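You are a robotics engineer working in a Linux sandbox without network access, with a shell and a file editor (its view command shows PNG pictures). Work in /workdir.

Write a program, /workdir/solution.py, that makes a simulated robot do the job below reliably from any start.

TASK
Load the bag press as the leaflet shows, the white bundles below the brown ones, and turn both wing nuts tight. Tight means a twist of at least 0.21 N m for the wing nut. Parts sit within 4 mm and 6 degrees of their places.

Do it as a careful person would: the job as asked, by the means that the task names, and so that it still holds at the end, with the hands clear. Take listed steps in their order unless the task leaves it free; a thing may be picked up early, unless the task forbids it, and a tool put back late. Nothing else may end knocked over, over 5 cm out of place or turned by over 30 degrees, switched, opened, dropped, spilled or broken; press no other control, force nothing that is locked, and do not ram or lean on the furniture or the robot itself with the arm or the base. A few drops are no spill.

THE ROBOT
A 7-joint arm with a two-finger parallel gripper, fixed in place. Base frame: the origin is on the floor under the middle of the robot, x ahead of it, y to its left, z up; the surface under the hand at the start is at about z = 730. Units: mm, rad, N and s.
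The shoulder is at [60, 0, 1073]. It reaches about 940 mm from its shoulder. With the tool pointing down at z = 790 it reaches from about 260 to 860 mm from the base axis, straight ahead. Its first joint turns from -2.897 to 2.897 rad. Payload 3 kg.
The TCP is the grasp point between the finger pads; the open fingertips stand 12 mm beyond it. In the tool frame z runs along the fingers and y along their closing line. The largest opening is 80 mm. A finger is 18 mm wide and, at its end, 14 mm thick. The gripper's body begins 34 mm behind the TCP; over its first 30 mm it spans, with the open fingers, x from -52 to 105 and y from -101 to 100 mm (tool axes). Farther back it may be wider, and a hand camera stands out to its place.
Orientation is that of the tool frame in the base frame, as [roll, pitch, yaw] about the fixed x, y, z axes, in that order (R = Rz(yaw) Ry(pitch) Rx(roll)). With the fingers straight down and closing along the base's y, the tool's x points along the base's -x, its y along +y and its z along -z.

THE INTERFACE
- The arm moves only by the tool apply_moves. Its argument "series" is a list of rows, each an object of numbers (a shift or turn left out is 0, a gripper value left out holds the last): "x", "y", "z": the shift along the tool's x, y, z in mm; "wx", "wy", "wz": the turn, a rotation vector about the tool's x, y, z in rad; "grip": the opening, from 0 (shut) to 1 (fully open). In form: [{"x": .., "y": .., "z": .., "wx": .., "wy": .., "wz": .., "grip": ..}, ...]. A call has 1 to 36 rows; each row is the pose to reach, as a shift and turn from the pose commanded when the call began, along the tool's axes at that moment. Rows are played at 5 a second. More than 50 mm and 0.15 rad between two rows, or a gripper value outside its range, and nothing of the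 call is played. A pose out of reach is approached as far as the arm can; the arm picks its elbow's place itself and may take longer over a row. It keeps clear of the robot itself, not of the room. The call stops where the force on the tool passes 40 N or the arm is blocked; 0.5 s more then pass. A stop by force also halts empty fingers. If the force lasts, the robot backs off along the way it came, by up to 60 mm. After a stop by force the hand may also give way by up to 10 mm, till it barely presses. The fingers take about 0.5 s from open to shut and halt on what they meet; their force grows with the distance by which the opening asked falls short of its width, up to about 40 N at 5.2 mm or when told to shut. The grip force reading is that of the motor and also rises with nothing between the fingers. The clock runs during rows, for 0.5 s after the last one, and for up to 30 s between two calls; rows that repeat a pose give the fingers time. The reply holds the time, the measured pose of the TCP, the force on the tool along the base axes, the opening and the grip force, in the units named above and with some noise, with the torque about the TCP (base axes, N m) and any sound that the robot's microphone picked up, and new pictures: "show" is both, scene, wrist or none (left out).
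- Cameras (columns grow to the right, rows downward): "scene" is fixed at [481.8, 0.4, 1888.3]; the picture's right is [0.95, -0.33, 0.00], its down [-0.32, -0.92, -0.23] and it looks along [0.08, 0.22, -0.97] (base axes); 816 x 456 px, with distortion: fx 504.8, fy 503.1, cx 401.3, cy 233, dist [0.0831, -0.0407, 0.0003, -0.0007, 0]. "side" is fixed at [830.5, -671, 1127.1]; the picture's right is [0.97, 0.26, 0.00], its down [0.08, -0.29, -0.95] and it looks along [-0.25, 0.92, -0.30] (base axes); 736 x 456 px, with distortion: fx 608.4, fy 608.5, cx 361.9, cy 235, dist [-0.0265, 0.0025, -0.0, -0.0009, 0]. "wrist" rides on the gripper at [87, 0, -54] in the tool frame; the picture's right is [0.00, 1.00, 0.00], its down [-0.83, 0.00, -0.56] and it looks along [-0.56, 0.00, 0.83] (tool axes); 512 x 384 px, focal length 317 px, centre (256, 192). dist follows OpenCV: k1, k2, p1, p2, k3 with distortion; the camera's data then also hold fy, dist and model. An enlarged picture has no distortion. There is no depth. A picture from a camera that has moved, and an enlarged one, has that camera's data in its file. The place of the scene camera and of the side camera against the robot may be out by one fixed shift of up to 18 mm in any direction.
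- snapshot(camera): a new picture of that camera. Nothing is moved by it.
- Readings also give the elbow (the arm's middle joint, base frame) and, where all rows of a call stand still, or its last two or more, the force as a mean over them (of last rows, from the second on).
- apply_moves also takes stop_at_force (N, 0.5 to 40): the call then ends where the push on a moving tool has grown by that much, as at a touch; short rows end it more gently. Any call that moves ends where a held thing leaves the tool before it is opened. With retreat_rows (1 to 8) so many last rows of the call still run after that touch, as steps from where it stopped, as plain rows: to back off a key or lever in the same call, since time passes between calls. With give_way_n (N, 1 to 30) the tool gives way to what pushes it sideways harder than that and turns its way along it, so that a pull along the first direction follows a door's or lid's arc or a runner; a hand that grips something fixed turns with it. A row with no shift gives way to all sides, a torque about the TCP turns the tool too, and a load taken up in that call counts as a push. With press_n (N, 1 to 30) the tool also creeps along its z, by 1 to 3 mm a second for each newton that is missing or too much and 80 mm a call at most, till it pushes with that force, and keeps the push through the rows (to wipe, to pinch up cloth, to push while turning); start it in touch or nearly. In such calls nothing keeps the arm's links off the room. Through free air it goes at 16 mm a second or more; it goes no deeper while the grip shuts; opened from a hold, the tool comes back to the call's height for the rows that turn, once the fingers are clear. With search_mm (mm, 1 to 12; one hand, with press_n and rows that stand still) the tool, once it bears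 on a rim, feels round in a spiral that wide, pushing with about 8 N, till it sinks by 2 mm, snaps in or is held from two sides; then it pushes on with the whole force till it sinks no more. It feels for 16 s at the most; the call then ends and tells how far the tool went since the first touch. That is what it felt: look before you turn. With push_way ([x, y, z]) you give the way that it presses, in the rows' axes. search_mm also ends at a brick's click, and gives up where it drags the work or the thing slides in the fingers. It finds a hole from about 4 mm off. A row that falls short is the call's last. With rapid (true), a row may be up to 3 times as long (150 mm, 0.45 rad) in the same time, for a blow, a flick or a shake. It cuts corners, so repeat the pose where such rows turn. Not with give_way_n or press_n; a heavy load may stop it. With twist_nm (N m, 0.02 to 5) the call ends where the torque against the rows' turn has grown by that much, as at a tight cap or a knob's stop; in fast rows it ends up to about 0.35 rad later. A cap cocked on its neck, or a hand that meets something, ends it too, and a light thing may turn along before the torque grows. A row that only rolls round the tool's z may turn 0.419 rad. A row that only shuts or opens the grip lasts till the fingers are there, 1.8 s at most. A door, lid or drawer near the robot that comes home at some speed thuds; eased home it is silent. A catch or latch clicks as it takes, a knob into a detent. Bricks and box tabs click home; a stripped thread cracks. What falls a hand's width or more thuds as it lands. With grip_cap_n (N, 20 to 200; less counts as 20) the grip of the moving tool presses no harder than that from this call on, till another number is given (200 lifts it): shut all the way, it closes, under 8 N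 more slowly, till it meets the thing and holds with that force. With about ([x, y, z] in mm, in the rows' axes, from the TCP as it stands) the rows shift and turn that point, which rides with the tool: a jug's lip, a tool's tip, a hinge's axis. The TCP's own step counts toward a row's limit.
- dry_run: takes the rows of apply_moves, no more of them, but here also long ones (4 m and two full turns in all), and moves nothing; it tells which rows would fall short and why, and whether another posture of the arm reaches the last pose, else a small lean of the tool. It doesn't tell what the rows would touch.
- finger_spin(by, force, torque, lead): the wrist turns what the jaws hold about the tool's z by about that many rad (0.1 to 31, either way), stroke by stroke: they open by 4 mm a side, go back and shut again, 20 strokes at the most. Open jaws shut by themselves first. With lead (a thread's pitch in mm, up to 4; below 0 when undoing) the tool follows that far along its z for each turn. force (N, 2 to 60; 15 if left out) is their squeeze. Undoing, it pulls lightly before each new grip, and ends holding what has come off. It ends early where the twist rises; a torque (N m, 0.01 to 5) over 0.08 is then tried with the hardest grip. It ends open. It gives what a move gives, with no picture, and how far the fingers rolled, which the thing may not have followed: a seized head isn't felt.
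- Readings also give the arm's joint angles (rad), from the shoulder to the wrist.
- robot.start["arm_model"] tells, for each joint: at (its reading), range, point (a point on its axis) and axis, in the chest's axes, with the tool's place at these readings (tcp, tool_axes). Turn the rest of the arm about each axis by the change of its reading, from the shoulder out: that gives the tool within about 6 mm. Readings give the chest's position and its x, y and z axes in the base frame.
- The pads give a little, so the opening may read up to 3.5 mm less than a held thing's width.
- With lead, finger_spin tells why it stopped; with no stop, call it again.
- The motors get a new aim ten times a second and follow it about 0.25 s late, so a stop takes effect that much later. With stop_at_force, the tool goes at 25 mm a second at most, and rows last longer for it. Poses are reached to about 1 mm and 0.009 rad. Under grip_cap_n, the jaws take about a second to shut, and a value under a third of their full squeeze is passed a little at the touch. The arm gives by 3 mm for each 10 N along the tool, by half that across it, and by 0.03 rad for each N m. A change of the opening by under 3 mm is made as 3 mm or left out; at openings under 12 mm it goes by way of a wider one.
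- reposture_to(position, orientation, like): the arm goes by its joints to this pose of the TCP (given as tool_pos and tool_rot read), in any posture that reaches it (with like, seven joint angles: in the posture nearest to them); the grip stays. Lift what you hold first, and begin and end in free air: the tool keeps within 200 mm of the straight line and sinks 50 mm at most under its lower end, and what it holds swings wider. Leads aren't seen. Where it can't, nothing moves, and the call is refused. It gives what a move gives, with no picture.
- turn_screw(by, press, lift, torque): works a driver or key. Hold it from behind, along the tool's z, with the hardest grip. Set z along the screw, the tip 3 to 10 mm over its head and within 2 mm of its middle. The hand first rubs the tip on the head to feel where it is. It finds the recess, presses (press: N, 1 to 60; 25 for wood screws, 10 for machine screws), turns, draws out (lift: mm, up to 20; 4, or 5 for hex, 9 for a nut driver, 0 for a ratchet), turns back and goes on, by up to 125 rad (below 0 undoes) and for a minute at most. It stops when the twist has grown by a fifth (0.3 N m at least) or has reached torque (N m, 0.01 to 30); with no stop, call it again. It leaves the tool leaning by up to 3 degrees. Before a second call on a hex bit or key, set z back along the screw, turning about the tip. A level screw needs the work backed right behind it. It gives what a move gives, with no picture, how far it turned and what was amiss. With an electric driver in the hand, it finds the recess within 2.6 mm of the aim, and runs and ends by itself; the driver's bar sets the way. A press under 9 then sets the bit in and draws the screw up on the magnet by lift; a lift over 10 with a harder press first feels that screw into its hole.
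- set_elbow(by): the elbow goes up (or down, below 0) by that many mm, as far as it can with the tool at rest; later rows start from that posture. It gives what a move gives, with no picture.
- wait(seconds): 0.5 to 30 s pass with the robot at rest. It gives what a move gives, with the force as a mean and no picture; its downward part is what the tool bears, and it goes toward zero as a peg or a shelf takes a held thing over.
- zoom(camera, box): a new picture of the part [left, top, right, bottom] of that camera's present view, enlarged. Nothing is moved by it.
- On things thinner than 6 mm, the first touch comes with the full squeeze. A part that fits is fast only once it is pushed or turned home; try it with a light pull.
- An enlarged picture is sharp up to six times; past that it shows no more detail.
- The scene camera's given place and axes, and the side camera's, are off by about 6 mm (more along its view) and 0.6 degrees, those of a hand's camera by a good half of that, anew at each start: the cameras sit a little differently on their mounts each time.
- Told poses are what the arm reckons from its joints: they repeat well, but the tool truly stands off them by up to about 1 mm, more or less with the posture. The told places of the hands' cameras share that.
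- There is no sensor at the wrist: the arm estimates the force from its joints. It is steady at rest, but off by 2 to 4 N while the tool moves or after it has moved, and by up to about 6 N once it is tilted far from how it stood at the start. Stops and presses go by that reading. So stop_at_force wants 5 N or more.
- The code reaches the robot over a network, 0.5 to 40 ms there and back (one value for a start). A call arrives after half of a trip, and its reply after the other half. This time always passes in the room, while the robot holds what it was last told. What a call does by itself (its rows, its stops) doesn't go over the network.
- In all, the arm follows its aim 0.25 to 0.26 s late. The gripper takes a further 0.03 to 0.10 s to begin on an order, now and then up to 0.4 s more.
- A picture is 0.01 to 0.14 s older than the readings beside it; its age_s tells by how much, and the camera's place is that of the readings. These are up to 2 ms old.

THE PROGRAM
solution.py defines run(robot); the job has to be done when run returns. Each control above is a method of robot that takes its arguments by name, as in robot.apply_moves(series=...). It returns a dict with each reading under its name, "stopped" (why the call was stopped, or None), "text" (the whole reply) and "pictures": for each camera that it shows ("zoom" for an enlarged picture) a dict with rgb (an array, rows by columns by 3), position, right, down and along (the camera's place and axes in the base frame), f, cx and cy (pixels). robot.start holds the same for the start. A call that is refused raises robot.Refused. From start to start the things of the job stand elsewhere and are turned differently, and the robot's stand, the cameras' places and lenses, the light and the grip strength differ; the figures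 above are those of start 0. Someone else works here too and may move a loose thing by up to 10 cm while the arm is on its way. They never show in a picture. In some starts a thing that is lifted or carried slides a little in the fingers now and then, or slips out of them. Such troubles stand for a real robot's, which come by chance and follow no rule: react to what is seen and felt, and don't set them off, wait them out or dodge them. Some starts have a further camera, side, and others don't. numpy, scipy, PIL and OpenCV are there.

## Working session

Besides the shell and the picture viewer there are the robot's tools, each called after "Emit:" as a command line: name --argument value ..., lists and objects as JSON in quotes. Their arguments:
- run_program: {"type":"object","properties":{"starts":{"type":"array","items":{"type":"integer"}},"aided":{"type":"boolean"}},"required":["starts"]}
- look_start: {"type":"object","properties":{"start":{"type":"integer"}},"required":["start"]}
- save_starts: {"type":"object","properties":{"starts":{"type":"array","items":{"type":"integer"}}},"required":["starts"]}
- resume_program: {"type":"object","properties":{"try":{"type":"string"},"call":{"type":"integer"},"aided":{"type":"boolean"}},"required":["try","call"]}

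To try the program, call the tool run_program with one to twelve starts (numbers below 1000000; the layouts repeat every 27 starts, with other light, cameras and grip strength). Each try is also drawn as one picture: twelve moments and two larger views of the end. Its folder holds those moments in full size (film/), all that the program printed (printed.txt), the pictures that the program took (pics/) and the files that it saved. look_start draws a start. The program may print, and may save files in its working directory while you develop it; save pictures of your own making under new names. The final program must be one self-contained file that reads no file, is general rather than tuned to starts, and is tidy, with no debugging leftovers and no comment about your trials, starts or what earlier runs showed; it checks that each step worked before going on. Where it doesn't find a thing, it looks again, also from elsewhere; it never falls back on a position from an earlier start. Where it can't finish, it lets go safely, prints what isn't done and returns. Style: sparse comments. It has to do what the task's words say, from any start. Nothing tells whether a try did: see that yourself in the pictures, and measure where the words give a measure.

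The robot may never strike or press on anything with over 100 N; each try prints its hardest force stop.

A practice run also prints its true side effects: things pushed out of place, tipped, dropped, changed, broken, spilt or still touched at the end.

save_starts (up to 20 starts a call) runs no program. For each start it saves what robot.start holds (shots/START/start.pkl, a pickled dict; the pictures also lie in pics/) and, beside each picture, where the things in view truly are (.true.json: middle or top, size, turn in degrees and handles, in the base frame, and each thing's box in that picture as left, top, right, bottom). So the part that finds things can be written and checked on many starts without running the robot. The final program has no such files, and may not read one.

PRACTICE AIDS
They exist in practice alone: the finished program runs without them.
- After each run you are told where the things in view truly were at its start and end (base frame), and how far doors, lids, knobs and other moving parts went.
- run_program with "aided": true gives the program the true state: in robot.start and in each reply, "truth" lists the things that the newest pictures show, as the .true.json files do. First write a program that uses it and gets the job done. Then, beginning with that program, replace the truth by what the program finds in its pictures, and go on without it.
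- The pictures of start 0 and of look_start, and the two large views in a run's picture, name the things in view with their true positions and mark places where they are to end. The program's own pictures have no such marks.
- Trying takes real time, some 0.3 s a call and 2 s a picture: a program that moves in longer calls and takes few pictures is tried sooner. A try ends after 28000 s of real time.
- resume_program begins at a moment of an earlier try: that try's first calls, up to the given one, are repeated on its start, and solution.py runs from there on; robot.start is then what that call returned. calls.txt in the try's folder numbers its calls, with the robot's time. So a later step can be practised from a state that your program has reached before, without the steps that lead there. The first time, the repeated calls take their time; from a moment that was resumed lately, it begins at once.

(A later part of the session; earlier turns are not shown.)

View /workdir/runs/037_start61/film.png

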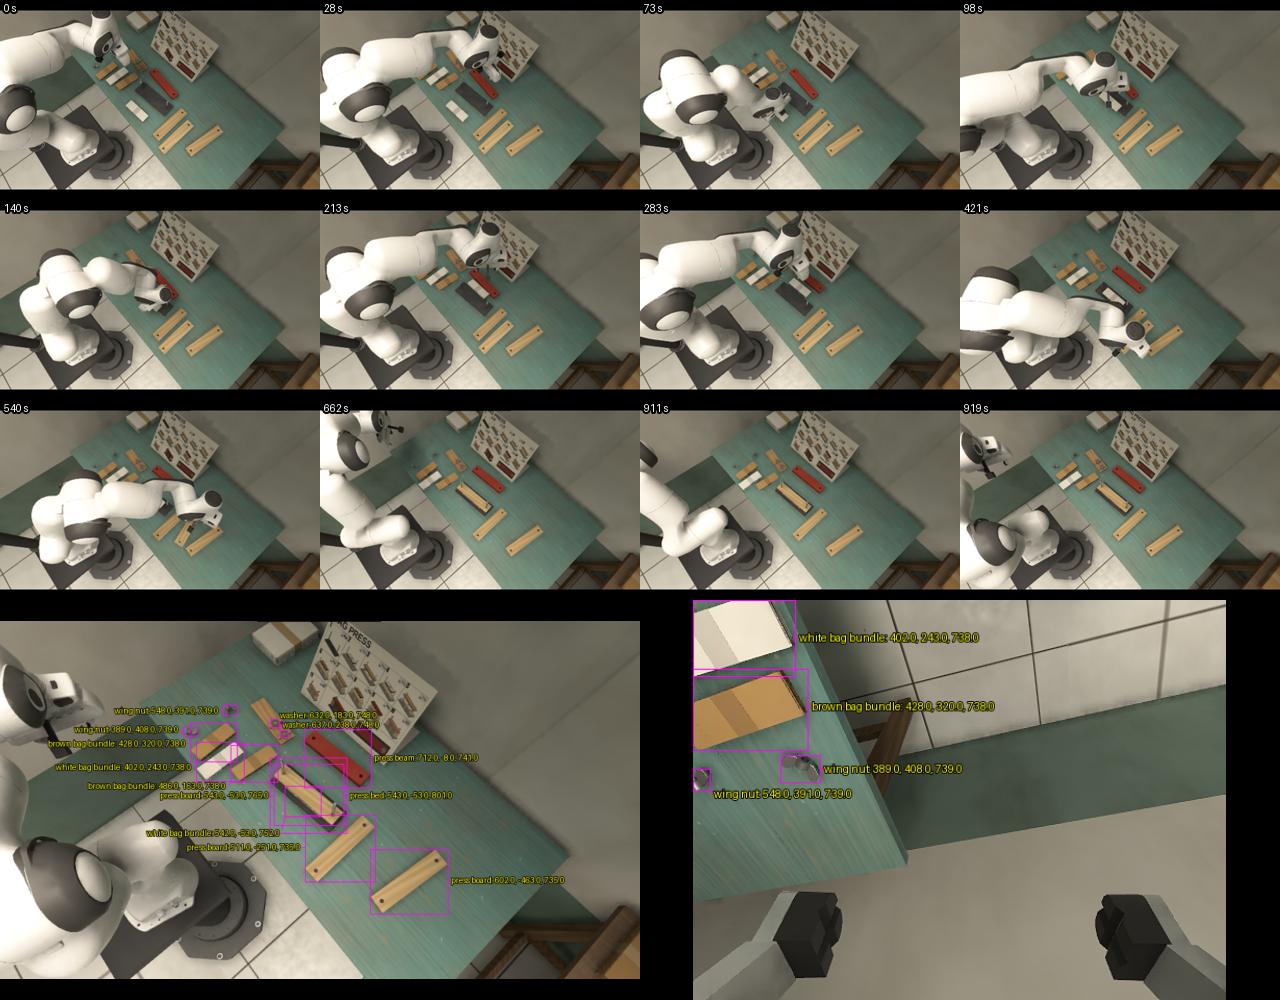

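```bash
cd /workdir; wc -l src/*; cat src/a_core.py src/b_arm.py src/c_view.py
```

```text
  107 src/a_core.py
  197 src/b_arm.py
  193 src/c_view.py
  104 src/d_models.py
  240 src/e_find.py
  145 src/f_room.py
  254 src/g_plan.py
  106 src/h_hand.py
  388 src/i_eyes.py
  359 src/j_job.py
 2093 total
"""Loads the bag press and tightens its two wing nuts. Units: mm, rad, N."""
import heapq
import math
from contextlib import suppress
from dataclasses import dataclass
from functools import cache, partial
from itertools import islice, product, takewhile
from math import pi, radians

import cv2
import numpy as np
from scipy.optimize import least_squares
from scipy.spatial.transform import Rotation

UP = np.array([0.0, 0.0, 1.0])


class Trouble(Exception):
    """A step didn't work."""


class Missing(Trouble):
    """A full search found nothing."""


# ---------------------------------------------------------------- geometry

def rotation(vector):
    return cv2.Rodrigues(np.asarray(vector, float))[0]


def turn_between(a, b):
    """The turn from orientation a to b, as a vector in base axes."""
    return Rotation.from_matrix(b @ a.T).as_rotvec()


def yawed(angle):
    return rotation([0, 0, angle])


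def way(angle):
    return np.array([math.cos(angle), math.sin(angle), 0.0])


def heading(v):
    return math.atan2(v[1], v[0])


def wrap(angle, period=2 * pi):
    return (angle + period / 2) % period - period / 2


def length(v):
    return float(np.linalg.norm(v))


def at_height(p, z):
    return np.array([p[0], p[1], z])


def hand_at(angle, pitch=0.0):
    """Fingers down, the tool's x at this heading; a positive pitch raises the camera."""
    return yawed(angle) @ np.diag([1.0, -1.0, -1.0]) @ rotation([0, pitch, 0])


@dataclass
class Pose:
    p: np.ndarray
    R: np.ndarray

    def __matmul__(self, other):
        return Pose(self.p + self.R @ other.p, self.R @ other.R)

    def inverse(self):
        return Pose(-self.R.T @ self.p, self.R.T)

    def place(self, points):
        return np.asarray(points, float) @ self.R.T + self.p

    def local(self, points):
        return (np.asarray(points, float) - self.p) @ self.R

    def shifted(self, by):
        return Pose(self.p + by, self.R)

    def lifted_to(self, z):
        return Pose(at_height(self.p, z), self.R)

    def nudged(self, step):
        """Shifted and turned along its own axes."""
        return self @ Pose(np.asarray(step[:3], float), rotation(step[3:]))

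    def toward(self, other, part):
        return Pose(self.p + part * (other.p - self.p), rotation(part * turn_between(self.R, other.R)) @ self.R)

    def apart(self, other):
        return length(other.p - self.p), length(turn_between(self.R, other.R))

    @property
    def yaw(self):
        return heading(self.R[:, 0])


def frame(x=0.0, y=0.0, z=0.0, yaw=0.0):
    return Pose(np.array([x, y, z], float), yawed(yaw))


# ---------------------------------------------------------------- the arm

LIMB_RADIUS = 52.0


def tool_pose(reading):
    return Pose(np.array(reading["tool_pos"], float), Rotation.from_euler("xyz", reading["tool_rot"]).as_matrix())


class Chain:
    """The arm's kinematics, with the elbow kept upright."""

    def __init__(self, start):
        model = start["arm_model"]
        chest = Pose(np.array(start["chest position"], float), np.array(start["chest axes"], float).T)
        self.zero = np.array(model["at"])
        self.low, self.high = np.array(model["range"]).T
        self.points = chest.place(model["point"])
        self.axes = np.array(model["axis"]) @ chest.R.T
        self.axes /= np.linalg.norm(self.axes, axis=1, keepdims=True)
        self.tool = Pose(chest.place(model["tcp"]), chest.R @ np.array(model["tool_axes"]).T)
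        self.shoulder, elbow, wrist = self.points[[0, 3, 5]]
        self.span = length(elbow - self.shoulder) + length(wrist - elbow)
        self.wrist = self.tool.local(wrist)

    def azimuth(self, p):
        return heading(p - self.shoulder)

    def radius(self, p):
        return length((p - self.shoulder)[:2])

    def polar(self, azimuth, radius, z):
        return at_height(self.shoulder + radius * way(azimuth), z)

    def forward(self, q):
        R, t = np.eye(3), np.zeros(3)
        points, axes = np.empty((7, 3)), np.empty((7, 3))
        for i, angle in enumerate(q - self.zero):
            points[i], axes[i] = R @ self.points[i] + t, R @ self.axes[i]
            R = R @ rotation(self.axes[i] * angle)
            t = points[i] - R @ self.points[i]
        return Pose(t, R) @ self.tool, points, axes

    def limbs(self, q):
        """The middles of balls of LIMB_RADIUS that make up the wrist and the forearm."""
        _, points, axes = self.forward(q)
        offsets = np.array([(0, -15), (0, 35), (0, 80), (-70, 70), (-140, 45), (-210, 0)])
        return np.vstack([points[5] + offsets @ axes[4:6], (points[5] + points[6]) / 2])

    def roll_of(self, pose):
        """Roughly the last joint's angle at this pose."""
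        z = pose.R[:, 2]
        upright = rotation(np.cross(z, -UP) * math.acos(min(1, -z[2])) / max(length(z[:2]), 1e-9)) @ pose.R
        middle = (self.low[6] + self.high[6]) / 2
        return middle + wrap(pi - heading(upright[:, 0]) + self.azimuth(pose.p) - middle)

    def slack(self, pose):
        """How much farther the arm could stretch."""
        shoulder = pose.local(self.shoulder)
        return self.span - math.hypot(length(shoulder[:2]) - length(self.wrist[:2]), shoulder[2] - self.wrist[2])

    def solve(self, pose, margin=0.1):
        """Joint angles for the pose, or None where a joint would be nearer than margin to its stop."""
        if self.slack(pose) < 0:
            return None
        q = np.array([self.azimuth(pose.p), 0.6, 0, 1.6, 0, 0.9, self.roll_of(pose)])
        free = [0, 1, 3, 4, 5, 6]
        for _ in range(40):
            tool, points, axes = self.forward(q)
            error = np.r_[(pose.p - tool.p) / 300, turn_between(tool.R, pose.R)]
            if length(error) < 2e-3:
                inside = np.all(q > self.low + margin) and np.all(q < self.high - margin)
                return q if inside and abs(q[4]) < 1.4 else None
            J = np.c_[np.cross(axes, tool.p - points) / 300, axes][free].T
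            step = np.linalg.solve(J.T @ J + 1e-3 * np.eye(6), J.T @ error)
            q[free] += step * min(1, 0.5 / length(step))
            q[3] = max(q[3], 0.4)
        return None


class Arm:
    def __init__(self, robot):
        self.robot = robot
        self.chain = Chain(robot.start)
        self.note(robot.start)
        self.aim = self.pose

    def note(self, reply):
        self.reply = reply
        self.pose = tool_pose(reply)
        self.joints = np.array(reply["joint angles"])
        self.opening = reply["opening"]
        return reply

    def rows(self, poses):
        names = ("x", "y", "z", "wx", "wy", "wz")
        steps = [np.r_[pose.p - self.aim.p, turn_between(self.aim.R, pose.R)].reshape(2, 3) @ self.aim.R
                 for pose in poses]
        return [dict(zip(names, step.ravel().tolist())) for step in steps]

    def play(self, poses, opening=None, **options):
        """Goes through the poses; tells whether it came to the last one."""
        for first in range(0, len(poses), 18):
            part = poses[first:first + 18]
            rows = self.rows(part)
            if opening is not None:
                rows[0]["grip"] = opening / 80
            self.note(self.robot.apply_moves(series=rows, **options))
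            off, askew = self.pose.apart(part[-1])
            if self.reply["stopped"] or off > 6 or askew > 0.06:
                self.aim = self.pose
                return False
            self.aim = part[-1] if options else part[-1].toward(self.pose, 0.4)
        return True

    def line(self, goal, step=40, **options):
        off, askew = self.aim.apart(goal)
        n = max(1, math.ceil(off / step), math.ceil(askew / 0.13))
        return self.play([self.aim.toward(goal, i / n) for i in range(1, n + 1)] + [goal], **options)

    def move(self, goal, **options):
        if not self.line(goal, **options):
            raise Trouble(self.reply["stopped"] or "the arm fell short")

    def settle(self, goal):
        """Works off what is left of the way after a move."""
        self.move(goal)
        for _ in range(4):
            off, askew = self.pose.apart(goal)
            if off < 0.5 and askew < 0.004:
                return
            self.aim = self.pose.toward(self.aim, 0.3)
            self.play([goal] * 2)

    def lower(self, z, force):
        """Goes straight down to z; tells whether it got there without a touch."""
        goal = self.aim.lifted_to(z)
        reached = self.line(goal, step=20, stop_at_force=force)
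        self.aim = goal.lifted_to(self.aim.p[2])
        return reached

    def roll(self, angle, sink, step, **options):
        """Turns about the tool's z and sinks along it; tells whether nothing stopped it."""
        n = math.ceil(abs(angle) / step)
        rows = [{"wz": angle * i / n, "z": sink * i / n} for i in range(1, n + 1)]
        self.note(self.robot.apply_moves(series=rows, **options))
        self.aim = self.pose if self.reply["stopped"] or "press_n" in options else self.aim.nudged([0, 0, sink, 0, 0, angle])
        return not self.reply["stopped"]

    def grip(self, opening, **options):
        self.note(self.robot.apply_moves(series=[{"grip": opening / 80}] * 2, **options))
        return self.opening

    def travel(self, path, opening=None):
        """Follows a long path, and brings the elbow back upright where it drifts."""
        n = math.ceil((len(path) + 1) / math.ceil((len(path) + 1) / 14))
        path = path + path[-1:]
        for first in range(0, len(path), n):
            part = path[first:first + n]
            self.play(part, opening)
            if self.reply["stopped"]:
                raise Trouble(self.reply["stopped"])
            joints = self.chain.solve(part[-1], 0.02)
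            if joints is not None and np.abs(joints - self.joints).max() > (0.3 if first + n < len(path) else 0.12):
                self.reposture(part[-1], joints)
        off, askew = self.pose.apart(path[-1])
        if off > 6 or askew > 0.06:
            raise Trouble("the arm fell short")

    def reposture(self, pose, joints):
        angles = Rotation.from_matrix(pose.R).as_euler("xyz")
        try:
            self.note(self.robot.reposture_to(position=pose.p.tolist(), orientation=angles.tolist(),
                                              like=joints.tolist()))
        except self.robot.Refused:
            return
        self.aim = self.pose

    def sweep(self, start, goal):
        """Poses on an arc round the shoulder, rolling the way that the last joint allows."""
        chain = self.chain
        ends = []
        for pose in (start, goal):
            azimuth, roll = chain.azimuth(pose.p), chain.roll_of(pose)
            lean = turn_between(hand_at(pi - roll), yawed(-azimuth) @ pose.R)
            ends.append(np.r_[azimuth, chain.radius(pose.p), pose.p[2], roll, lean])

        def pose_at(s):
            azimuth, radius, z, roll, *lean = ends[0] + s * (ends[1] - ends[0])
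            return Pose(chain.polar(azimuth, radius, z), yawed(azimuth) @ rotation(lean) @ hand_at(pi - roll))

        probes = [pose_at(s) for s in np.linspace(0, 1, 13)]
        gaps = np.array([a.apart(b) for a, b in zip(probes, probes[1:])])
        n = max(1, math.ceil(12 * (gaps / [42, 0.135]).max()))
        return [pose_at(i / n) for i in range(1, n + 1)]


# ---------------------------------------------------------------- pictures

def camera_pose(picture):
    axes = np.c_[picture["right"], picture["down"], picture["along"]]
    return Pose(np.array(picture["position"], float), Rotation.from_matrix(axes).as_matrix())


def sample(image, pixels):
    return cv2.remap(image, np.asarray(pixels, np.float32), None, cv2.INTER_LINEAR, borderMode=cv2.BORDER_REPLICATE)


def ramp(x, zero, one):
    return np.clip((x - zero) / (one - zero), 0, 1)


def edge_strength(change):
    """The size of a change of colour, with hue counting more than brightness."""
    return np.linalg.norm(3 * change - 2 * change.mean(-1, keepdims=True), axis=-1)


class View:
    """A picture and its camera. Its tones are log(red/green), log(blue/green) and log(green)."""

    def __init__(self, picture):
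        self.rgb = cv2.GaussianBlur(np.asarray(picture["rgb"], np.float32), (0, 0), 0.7)
        red, green, blue = cv2.split(np.log(self.rgb + 4))
        self.tones = cv2.merge([red - green, blue - green, green])
        self.pose = self.told = camera_pose(picture)
        self.focal = np.array([picture["f"], picture.get("fy", picture["f"])])
        self.middle = np.array([picture["cx"], picture["cy"]]) - 0.5
        self.radial = picture["dist"][:2] if "dist" in picture else (0, 0)
        self.size = np.array(self.rgb.shape[1::-1])
        smooth = cv2.blur(self.rgb, (1, 5))
        self.noise = 2 * np.percentile(edge_strength(smooth[::4, 2::4] - smooth[::4, :-2:4]), 40)

    def project(self, points):
        local = self.pose.local(points)
        flat = np.clip(local[..., :2] / np.maximum(local[..., 2:], 1), -1.2, 1.2)
        r2 = (flat ** 2).sum(-1, keepdims=True)
        return flat * (1 + self.radial[0] * r2 + self.radial[1] * r2 ** 2) * self.focal + self.middle

    def holds(self, pixels, border=0):
        return np.all((pixels >= border) & (pixels <= self.size - 1 - border), axis=-1)

    def pixels_per_mm(self, point):
        return self.focal[0] / self.pose.local(point)[2]

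    def table_tone(self):
        """The table is the greenest large thing in view."""
        tones = self.tones[::3, ::3].reshape(-1, 3)
        return np.median(tones[tones[:, 0] < np.percentile(tones[:, 0], 12) + 0.06], axis=0)

    def on_level(self, pixel, z):
        ray = self.pose.R @ np.r_[(pixel - self.middle) / self.focal, 1]
        return self.pose.p + ray * (z - self.pose.p[2]) / ray[2]

    def from_above(self, point, half, grain):
        """Part of the picture, as the camera would take it if it looked straight down."""
        n = round(half / grain)
        x, y = np.meshgrid(*[np.arange(-n, n + 1) * grain] * 2)
        eye = (self.pose.p - point) / grain
        return View({"rgb": sample(self.rgb, self.project(point + np.dstack([x, -y, 0 * x]))),
                     "position": self.pose.p, "right": (1, 0, 0), "down": (0, -1, 0), "along": -UP,
                     "f": eye[2], "cx": n + eye[0] + 0.5, "cy": n - eye[1] + 0.5})

    def edges_near(self, pixels, normals, reach):
        """For each pixel, the offset along its normal to the likeliest edge, and how clear that is."""
        steps = np.arange(-math.ceil(reach) - 2, math.ceil(reach) + 3)
        grid = pixels[:, None] + steps[:, None] * normals[:, None]
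        along = normals[:, None, ::-1] * [1, -1]
        profile = sum(sample(self.rgb, grid + t * along) for t in (-1.5, 0, 1.5)) / 3
        slope = edge_strength(profile[:, 2:] - profile[:, :-2])
        before, here, after = slope[:, :-2], slope[:, 1:-1], slope[:, 2:]
        offsets = steps[2:-2] + np.clip(0.5 * (after - before) / np.maximum(2 * here - before - after, 1e-6), -1, 1)
        peak = np.maximum(here - self.noise, 0) * ((here >= before) & (here > after))
        clear = peak / (peak + 15)
        best = np.arange(len(pixels)), np.argmax(clear * np.exp(-(offsets / reach) ** 2), axis=1)
        return offsets[best], clear[best]


class Camera:
    """Its told pose is corrected by base, in the base frame, and by mount, in its own."""

    def __init__(self, robot, name):
        self.robot, self.name = robot, name
        self.base = self.mount = frame()

    def corrected(self, view):
        view.pose = self.base @ view.told @ self.mount
        return view

    def snapshot(self):
        return self.corrected(View(self.robot.snapshot(camera=self.name)["pictures"][self.name]))


class HandCamera(Camera):
    def __init__(self, arm):
        super().__init__(arm.robot, "wrist")
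        self.arm = arm
        self.lens = View(arm.robot.start["pictures"]["wrist"])
        self.eye = arm.pose.inverse() @ self.lens.told

    def pose_at(self, tool):
        return tool @ self.eye @ self.mount

    def zoom(self, point, radius):
        lens = self.lens
        lens.pose = self.pose_at(self.arm.pose)
        half = lens.size * np.clip(radius * lens.pixels_per_mm(point) / lens.size[1], 1 / 12, 1 / 2)
        middle = np.clip(lens.project(point), half, lens.size - half)
        box = np.r_[middle - half, middle + half].round().astype(int).tolist()
        return self.corrected(View(self.robot.zoom(camera=self.name, box=box)["pictures"]["zoom"]))


def drawn(view, outline, pose):
    """An outline's points, with their pixels and their normals in the picture."""
    points, tangents = outline(pose.local(view.pose.p))
    pixels = view.project(pose.place(points))
    ahead = view.project(pose.place(points + 0.1 * tangents)) - pixels
    return points, pixels, ahead[:, ::-1] * [1, -1] / (np.linalg.norm(ahead, axis=1, keepdims=True) + 1e-9)


def search_edges(view, outline, guesses, reach, grain):
    """Slides each guess over the picture, up to reach mm and level; gives (score, pose) pairs, the best first."""
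    scale = min(1.0, 1 / (grain * view.pixels_per_mm(guesses[0].p)))
    small = cv2.resize(view.rgb, None, fx=scale, fy=scale, interpolation=cv2.INTER_AREA)
    gx, gy = (cv2.Sobel(small, cv2.CV_32F, *d, scale=0.25) for d in ((1, 0), (0, 1)))
    slopes = [edge_strength(gx * math.cos(a) + gy * math.sin(a)) for a in np.arange(12) * pi / 12]
    n = math.ceil(reach * scale * view.pixels_per_mm(guesses[0].p))
    maps = np.array([np.pad(cv2.GaussianBlur(np.maximum(here - across, 0) / (here + 12), (0, 0), 0.8), 2 * n + 1)
                     for here, across in zip(slopes, slopes[6:] + slopes[:6])])
    windows = np.lib.stride_tricks.sliding_window_view(maps, (2 * n + 1, 2 * n + 1), axis=(1, 2))
    found = []
    for guess in guesses:
        _, pixels, normals = drawn(view, outline, guess)
        bins = np.round(np.arctan2(normals[:, 1], normals[:, 0]) * 12 / pi).astype(int) % 12
        corners = np.round((pixels + 0.5) * scale - 0.5).astype(int) + n + 1
        u, v = np.clip(corners, 0, np.array(windows.shape[2:0:-1]) - 1).T
        _, score, _, shift = cv2.minMaxLoc(windows[bins, v, u].mean(0))
        pixel = view.project(guess.p) + (np.array(shift) - n) / scale
        found.append((score, Pose(view.on_level(pixel, guess.p[2]), guess.R)))
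    return sorted(found, key=lambda pair: -pair[0])


def fit_edges(views, outline, pose_of, spread, reaches):
    """Fits an outline to the edges in the views.

    pose_of(x, view) poses it for the unknowns x, which start at 0 and are known to about spread.
    reaches are the search widths in mm, round by round. Gives x and the share of the outline that lies on an edge.
    """
    spread = np.asarray(spread, float)
    x = np.zeros(len(spread))
    share = 0.0
    for reach in reaches:
        rows = []
        for view in views:
            pose = pose_of(x, view)
            points, pixels, normals = drawn(view, outline, pose)
            seen = view.holds(pixels, 4)
            if seen.sum() < 8:
                continue
            points, pixels, normals = points[seen], pixels[seen], normals[seen]
            wide = max(1.5, reach * view.pixels_per_mm(pose.p))
            offsets, clear = view.edges_near(pixels, normals, wide)
            slopes = [((view.project(pose_of(x + 1e-3 * step, view).place(points)) - pixels) * normals).sum(1) / 1e-3
                      for step in np.diag(spread)]
            rows.append(np.c_[np.transpose(slopes), offsets, clear, np.full(len(points), wide)])
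        if not rows:
            return x, 0.0
        rows = np.vstack(rows)
        J, (offsets, clear, wide) = rows[:, :-3], rows[:, -3:].T
        step = np.zeros(len(x))
        for tolerance in (0.6, 0.4, 0.3, 0.3):
            weights = clear / (1 + ((offsets - J @ step) / (tolerance * wide)) ** 2) ** 2 / (1 + 0.3 * wide) ** 2
            step = np.linalg.solve((J.T * weights) @ J + np.eye(len(x)), (J.T * weights) @ offsets - x / spread)
        x = x + step * spread
        share = float(np.mean(ramp(clear, 0.1, 0.4) * np.exp(-((offsets - J @ step) / (0.7 * wide)) ** 2)))
    return x, share


def fit_pose(views, outline, guess, spread, reaches):
    """Refines a pose; spread holds how far it may be off along and about its own axes."""
    free = np.flatnonzero(spread)

    def pose_of(x, _=None):
        step = np.zeros(6)
        step[free] = x
        return guess.nudged(step)

    x, share = fit_edges(views, outline, pose_of, np.asarray(spread)[free], reaches)
    return pose_of(x), share
```

```bash
cd /workdir; cat src/d_models.py
```

```text
# ---------------------------------------------------------------- the parts
# Each has its origin under its middle. An outline gives the points and tangents of the edges that an eye sees.

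TABLE = 730.0
STUD_X = 108.0
STUD_HEIGHT = 142.0
RIB_HEIGHT = 8.0
SIZES = {
    "bed": (270, 90, 14), "white bundle": (160, 54, 16), "brown bundle": (160, 54, 16), "board": (256, 56, 10),
    "beam": (256, 56, 22), "rest": (200, 60, 8), "washer": (30, 30, 4), "nut": (18, 50, 26),
    "stud": (10, 10, STUD_HEIGHT), "metal": (44, 44, 20), "snag": (12, 10, 12),
}
ORDER = ("white bundle", "board", "white bundle", "board", "brown bundle", "board", "brown bundle", "beam")
WING = np.array([(7, 2.7), (12.3, 2.7), (24, 11.8), (24.8, 14.5), (24.8, 22), (23.6, 24.8), (21, 26), (17.5, 26),
                 (15, 24.3), (7, 11)])
WING_NORMALS = np.array([(b - a)[::-1] * [1, -1] / length(b - a) for a, b in zip(WING, WING[1:])])
HUB_RADIUS, HUB_HEIGHT, BORE_RADIUS = 9.0, 12.3, 5.2


def segment(a, b, gap=5.0):
    a, b = np.array(a, float), np.array(b, float)
    n = max(1, round(length(b - a) / gap))
    return a + np.outer((np.arange(n) + 0.5) / n, b - a), np.tile((b - a) / length(b - a), (n, 1))


def circle(middle, radius, n, facing=0.0, half=pi):
    angles = facing + half * ((np.arange(n) + 0.5) * 2 / n - 1)
    cos, sin = np.cos(angles), np.sin(angles)
    return middle + radius * np.c_[cos, sin, np.zeros(n)], np.c_[-sin, cos, np.zeros(n)]


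def flanks(middle, radius, bottom, top, eye, gap):
    """The two lines that bound an upright cylinder."""
    toward = eye - middle
    angle = math.acos(min(1, radius / max(length(toward[:2]), 1e-6)))
    feet = [middle + radius * way(heading(toward) + side * angle) for side in (-1, 1)]
    return [segment(at_height(foot, bottom), at_height(foot, top), gap) for foot in feet]


def joined(pieces):
    return np.vstack([piece[0] for piece in pieces]), np.vstack([piece[1] for piece in pieces])


def slab_outline(kind, eye):
    half = np.array(SIZES[kind]) / 2
    top = 2 * half[2]
    if eye[2] < half[2]:
        points, tangents = slab_outline(kind, at_height(eye, top - eye[2]))
        return points * [1, 1, -1] + top * UP, tangents
    pieces = []
    for axis, side in product((0, 1), (-1, 1)):
        face_shows = side * eye[axis] > half[axis]
        ends = np.zeros((2, 3))
        ends[:, axis] = side * half[axis]
        ends[:, 1 - axis] = np.array([-1, 1]) * (half[1 - axis] - 3)
        ends[:, 2] = 0 if face_shows and kind != "board" else top
        pieces.append(segment(*ends, gap=8))
    if kind in ("board", "beam"):
        pieces += [circle(np.array([x, 0, top]), 6.2, 20) for x in (-STUD_X, STUD_X)]
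    if "bundle" in kind:
        pieces += [segment((x, -24, top), (x, 24, top), 4) for x in (-15, 15)]
    return joined(pieces)


def stud_outline(eye):
    """With the origin in the middle of the tip."""
    tip = np.zeros(3)
    return joined([circle(tip, 4, 24), circle(-1.5 * UP, 5, 16, heading(eye), 1.8), *flanks(tip, 5, -7, -1.5, eye, 1)])


def washer_outline(eye):
    return joined([circle(4 * UP, 15, 48), circle(4 * UP, 5.5, 24), circle(0 * UP, 15, 14, heading(eye), 1.2)])


def tilt_of(thing):
    return math.acos(np.clip(thing.pose.R[2, 2], -1, 1))


def inside_nut(points):
    x, y, z = np.moveaxis(np.abs(points) * [1, 1, 0] + points * UP, -1, 0)
    r = np.hypot(x, y)
    hub = (r < HUB_RADIUS - 0.2) & (r > BORE_RADIUS + 0.2) & (z > 0.2) & (z < HUB_HEIGHT - 0.2)
    depth = np.stack([y, z], -1) @ WING_NORMALS.T - (WING[:-1] * WING_NORMALS).sum(1)
    return hub | ((x < 1.5) & (y > 7) & (depth.max(-1) < -0.3))


def nut_outline(eye):
    pieces = flanks(np.zeros(3), HUB_RADIUS, 0.5, HUB_HEIGHT - 0.5, eye, 1.5)
    for z, faces_eye in ((0, eye[2] < 0), (HUB_HEIGHT, eye[2] > HUB_HEIGHT)):
        pieces.append(circle(z * UP, HUB_RADIUS, 32))
        if faces_eye:
            pieces.append(circle(z * UP, BORE_RADIUS, 20))
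    for side, face in product((-1, 1), (-1, 1)):
        for a, b, normal in zip(WING, WING[1:], WING_NORMALS):
            rim_shows = normal @ ((side * eye[1], eye[2]) - a) > 0
            if rim_shows != (face * eye[0] > 2):
                pieces.append(segment((1.6 * face, side * a[0], a[1]), (1.6 * face, side * b[0], b[1]), 1.6))
    points, tangents = joined(pieces)
    rays = eye - points
    rays /= np.linalg.norm(rays, axis=1, keepdims=True)
    seen = ~inside_nut(points[:, None] + np.arange(0, 30, 1.5)[:, None] * rays[:, None]).any(1)
    return points[seen], tangents[seen]
```

```bash
cd /workdir; cat src/e_find.py
```

```text
# ---------------------------------------------------------------- finding things by colour and size

COLOURS = {"table": (0, 0), "grey": (0.22, 0.04), "wood": (0.36, -0.24), "red": (0.95, -0.14)}
COLOUR_OF = {"bed": "grey", "white bundle": "grey", "brown bundle": "wood", "board": "wood", "rest": "wood",
             "beam": "red"}


@dataclass(eq=False)
class Thing:
    kind: str
    pose: Pose
    score: float = 1.0


def colours_of(tones):
    """The nearest of the colours, for tones taken against the table's."""
    nearest = np.argmin([np.linalg.norm(tones[..., :2] - tone, axis=-1) for tone in COLOURS.values()], axis=0)
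    return {name: nearest == i for i, name in enumerate(COLOURS)}


class Plan:
    """A view redrawn from straight above at one level, as maps of where each colour is."""

    def __init__(self, view, middle, half, level, grain):
        self.middle, self.grain, self.n = at_height(middle, level), grain, round(half / grain)
        steps = np.arange(-self.n, self.n + 1) * grain
        x, y = np.meshgrid(steps, steps)
        self.points = self.middle + np.dstack([x, y, np.zeros_like(x)])
        pixels = view.project(self.points)
        self.tones = sample(view.tones, pixels) - view.table_tone()
        self.seen = view.holds(pixels)
        self.maps = {name: np.float32(mask & self.seen) for name, mask in colours_of(self.tones).items()}

    def depth(self, mask):
        """How far each point lies within the mask."""
        return np.minimum(cv2.distanceTransform(np.uint8(mask), cv2.DIST_L2, 5), 2 * self.n) * self.grain

    def best(self, score, angles, count, spacing):
        """The best places for a pattern. score(mean) rates it; mean(colour, x0, x1, y0, y1) averages over a box."""
        size = (2 * self.n + 1,) * 2
        top, top_angle = np.full(size, -np.inf, np.float32), np.zeros(size, np.float32)
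        for angle in angles:
            turn = cv2.getRotationMatrix2D((self.n, self.n), math.degrees(angle), 1)
            turned = {}

            def mean(colour, x0, x1, y0, y1):
                if colour not in turned:
                    turned[colour] = cv2.warpAffine(self.maps[colour], turn, size)
                box = [2 * round((d / self.grain - 1) / 2) + 1 for d in (x1 - x0, y1 - y0)]
                shift = np.array([[1, 0, -(x0 + x1) / 2 / self.grain], [0, 1, -(y0 + y1) / 2 / self.grain]])
                return cv2.warpAffine(cv2.blur(turned[colour], box), shift, size)

            rated = cv2.warpAffine(score(mean), turn, size, flags=cv2.INTER_LINEAR | cv2.WARP_INVERSE_MAP)
            top_angle[rated > top] = angle
            top = np.maximum(top, rated)
        found = []
        for _ in range(count):
            _, value, _, (u, v) = cv2.minMaxLoc(top)
            found.append((value, Pose(self.points[v, u], yawed(float(top_angle[v, u])))))
            cv2.circle(top, (u, v), round(spacing / self.grain), -1.0, -1)
        return found


def find_slabs(view, kind, middle, half, grain, count, base=TABLE):
    x, y, height = np.array(SIZES[kind]) * [0.5, 0.5, 1]
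    colour = COLOUR_OF[kind]
    plan = Plan(view, middle, half, base + height, grain)
    if kind == "bed":
        plan.maps[colour] *= ramp(plan.tones[..., 2], 0.3, 0)
    plan.maps["goes on"] = np.maximum(plan.maps[colour], ~plan.seen)
    ends = [(x + 2, x + 12, -y, y), (-x - 12, -x - 2, -y, y)]
    sides = [(-x, x, y + 2, y + 12), (-x, x, -y - 12, -y - 2)]

    def score(mean):
        around = sum(mean("table", *box) for box in ends + sides) / 4
        return mean(colour, -x, x, -y, y) - np.maximum(*(mean("goes on", *box) for box in ends)) - 0.5 * (1 - around)

    found = plan.best(score, np.radians(np.arange(0, 180, 3)), count, 45)
    return [Thing(kind, pose.lifted_to(base), value) for value, pose in found if value > 0.45]


def find_leaflet(view, middle):
    """Its pose has the origin in the middle of its foot, and y pointing behind it."""
    def score(mean):
        beside = mean("table", 230, 260, 0, 30) + mean("table", -260, -230, 0, 30)
        return np.minimum(1 - mean("table", -205, 205, 0, 20), mean("table", -205, 205, -20, 0)) \
            + 0.25 * beside - mean("table", -200, 200, 20, 150) - 0.5

    plan = Plan(view, middle, 900, TABLE, 4)
    _, rough = plan.best(score, heading(middle) + np.radians(np.arange(-162, -17, 6)), 1, 0)[0]
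    value, pose = Plan(view, rough.p, 340, TABLE, 2).best(score, rough.yaw + np.radians(np.arange(-5, 5.5)), 1, 0)[0]
    return [Thing("leaflet", pose, value)] if value > 0.55 else []


def over(thing, points, margin):
    local = np.abs(thing.pose.local(points))
    return (local[..., 0] < SIZES[thing.kind][0] / 2 + margin) & (local[..., 1] < SIZES[thing.kind][1] / 2 + margin)


def find_metal(view, middle, half, grain, known, base=TABLE):
    """Small grey things: washers and nuts."""
    plan = Plan(view, middle, half, base + 14, grain)
    grey = np.uint8(plan.maps["grey"] * (plan.tones[..., 1] > -0.045))
    ground = plan.points + (plan.points - view.pose.p) * 14 / (view.pose.p[2] - base - 14)
    for thing, points in product(known, (plan.points, ground)):
        if COLOUR_OF.get(thing.kind) == "grey":
            grey[over(thing, points, 6)] = 0
        if thing.kind == "leaflet":
            x, y, _ = np.moveaxis(thing.pose.local(points), -1, 0)
            grey[(y > -8) & (np.abs(x) < 220 + 0.3 * y)] = 0
    if view.pixels_per_mm(plan.middle) > 0.65:
        # From close by, a part on the table's edge can be told from the grey floor beyond it.
        grey[plan.depth(plan.depth(grey) < 22) < 26] = 0
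    grey = cv2.morphologyEx(grey, cv2.MORPH_OPEN, np.ones((round(5.5 / grain),) * 2))
    _, labels, stats, _ = cv2.connectedComponentsWithStats(grey)
    cut_off = np.unique(labels[plan.depth(np.pad(plan.seen[1:-1, 1:-1], 1)) < 8])
    grey[(stats[labels, 2:4].max(-1) * grain > 120) | np.isin(labels, cut_off)] = 0
    rated = cv2.GaussianBlur(np.float32(grey), (0, 0), 12 / grain)
    found = []
    while True:
        _, value, _, (u, v) = cv2.minMaxLoc(rated)
        if value < 0.17:
            return found
        if value < 0.75:
            found.append(Thing("metal", frame(*plan.points[v, u, :2], base), value))
        cv2.circle(rated, (u, v), round(32 / grain), 0.0, -1)


def fit_slab(view, kind, guess):
    spread = [4, 4, 0.5, 0, 0, 0.03]
    return fit_pose([view], lambda eye: slab_outline(kind, eye), guess, spread, [5, 3.5, 2.5, 1.5, 1.2])


def refit_slab(view, kind, guess):
    """The same, with a wider search where the first fit is poor."""
    first = fit_slab(view, kind, guess)
    if first[1] > 0.6:
        return first
    guesses = [guess @ frame(yaw=radians(turn)) for turn in range(-12, 13, 2)]
    second = fit_slab(view, kind, search_edges(view, lambda eye: slab_outline(kind, eye), guesses, 16, 1.5)[0][1])
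    return max(first, second, key=lambda pair: pair[1])


def find_all_slabs(view, middle, half, grain, wanted, likely):
    """Up to the wanted number of each kind, no two in one place."""
    wanted, things = dict(wanted), []
    slabs = [thing for kind, count in wanted.items() if count
             for thing in find_slabs(view, kind, middle, half, grain, count + 4)]
    for thing in sorted(slabs, key=lambda thing: -thing.score):
        if wanted[thing.kind] and likely(thing) and not any(over(other, thing.pose.p, 10) for other in things):
            wanted[thing.kind] -= 1
            things.append(thing)
    return things


def has_colour(view, kind, pose, table_tone):
    """Whether the face of a slab that is turned to the camera has its colour."""
    x, y, z = SIZES[kind]
    face = product(np.linspace(-0.45, 0.45, 10) * x, (-0.3 * y, 0.3 * y), [z * (pose.local(view.pose.p)[2] > z / 2)])
    tones = sample(view.tones, view.project(pose.place(list(face)))[None]) - table_tone
    return colours_of(tones)[COLOUR_OF[kind]].mean() > 0.7


def ways_to_fall(kind, stack):
    """A slab may lean with an end or a side raised, or lie on other things or on a stack this high."""
    lies = [(pitch, 0, 0) for pitch in (6, 13, 21, 30, 42, 55)] + [(0, roll, 0) for roll in (20, 45, 70, 90)]
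    lies += [(0, 0, 0), (0, 0, 16), (0, 0, stack), (15, 0, stack), (30, 0, stack)]
    for pitch, roll, lift in lies:
        for yaw in range(0, 360 if pitch or roll else 180, 4):
            R = Rotation.from_euler("ZYX", [yaw, pitch, roll], degrees=True).as_matrix()
            yield Pose((lift - (skin_of(kind, 300) @ R.T)[:, 2].min()) * UP, R)


def fit_fallen(views, kind, guess):
    outline, spread = partial(slab_outline, kind), [8, 8, 10, 0.2, 0.12, 0.06]
    return Thing(kind, *fit_pose(views, outline, guess, spread, [9, 7, 5, 4, 3, 2, 1.5, 1.2]))


def find_fallen(views, kind, point, stack, table_tone):
    """Slabs of this kind near the point, however they lie; the best fits first."""
    lies, found, guesses = list(ways_to_fall(kind, stack)), [], []
    for view, step in product(views, product((-100, 0, 100), (-100, 0, 100), [0])):
        above = view.from_above(point + step + 25 * UP, 240, 2)
        found += search_edges(above, partial(slab_outline, kind), [lie.shifted(point + step) for lie in lies], 55, 2)
    for _, pose in sorted(found, key=lambda pair: -pair[0]):
        alike = sum(length(pose.p - other.p) < 30 and abs(pose.R[:, 0] @ other.R[:, 0]) > 0.985 for other in guesses)
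        if alike < 3 and any(has_colour(view, kind, pose, table_tone) for view in views):
            guesses.append(pose)
            if len(guesses) == 120:
                break
    slabs = [fit_fallen(views, kind, guess) for guess in guesses]
    return sorted((slab for slab in slabs if any(has_colour(view, kind, slab.pose, table_tone) for view in views)),
                  key=lambda slab: -slab.score)


def best_fit(view, outline, guesses, reach, grain, spread, tries):
    """Searches for a small part and refines the likeliest poses; gives the best one and its share of edges."""
    found = search_edges(view, outline, guesses, reach, grain)[:tries]
    reaches = grain * np.array([3, 2.5, 2, 1.5, 1, 0.8, 0.8])
    return max((fit_pose([view], outline, pose, spread, reaches) for _, pose in found), key=lambda pair: pair[1])


def fit_stud(view, point, reach):
    guesses = [frame(*point + np.array([i, j, 0]) * reach * 2 / 3) for i, j in product((0, -1, 1), repeat=2)]
    return best_fit(view, stud_outline, guesses, reach / 3, 0.25, [1, 1, 0, 0, 0, 0], 4)


def fit_washer(view, point, reach, levels):
    guesses = [Pose(at_height(point, z), np.eye(3)) for z in levels]
    return best_fit(view, washer_outline, guesses, reach, 0.6, [2, 2, 0.5, 0.01, 0.01, 0], len(levels))


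def fit_nut(view, point, reach, base):
    """Tries the nut lying, rolled onto a wing, leaning on both wings and standing."""
    guesses = []
    for tilt, roll, step in ((88, 0, 10), (88, 22, 15), (88, -22, 15), (117, 0, 15), (0, 0, 10)):
        for yaw in range(0, 360 if tilt else 180, step):
            R = Rotation.from_euler("ZYZ", [yaw, tilt, roll], degrees=True).as_matrix()
            guesses.append(Pose(at_height(point, base + (10 if tilt else 13)) - 13 * R[:, 2], R))
    return best_fit(view, nut_outline, guesses, reach, 0.8, [4, 4, 4, 0.15, 0.15, 0.15], 6)


def greyness(view, thing, table_tone):
    """The share of a washer or a nut's hub that has the colour of metal."""
    ring, _ = circle(4 * UP, 10, 24) if thing.kind == "washer" else circle(6 * UP, 7, 24)
    tones = sample(view.tones, view.project(thing.pose.place(ring))[None]) - table_tone
    return colours_of(tones)["grey"].mean()


def underside(thing):
    """The height of its lowest point."""
    if thing.kind in COLOUR_OF:
        return thing.pose.place(skin_of(thing.kind, 300))[:, 2].min()
    if thing.kind == "washer":
        return thing.pose.place(circle(0 * UP, 15, 16)[0])[:, 2].min()
    hub = [circle(z * UP, HUB_RADIUS, 24)[0] for z in (0, HUB_HEIGHT)]
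    wings = [np.c_[np.full(len(WING), x), WING * [side, 1]] for x, side in product((-1.6, 1.6), (-1, 1))]
    return thing.pose.place(np.vstack(hub + wings))[:, 2].min()
```

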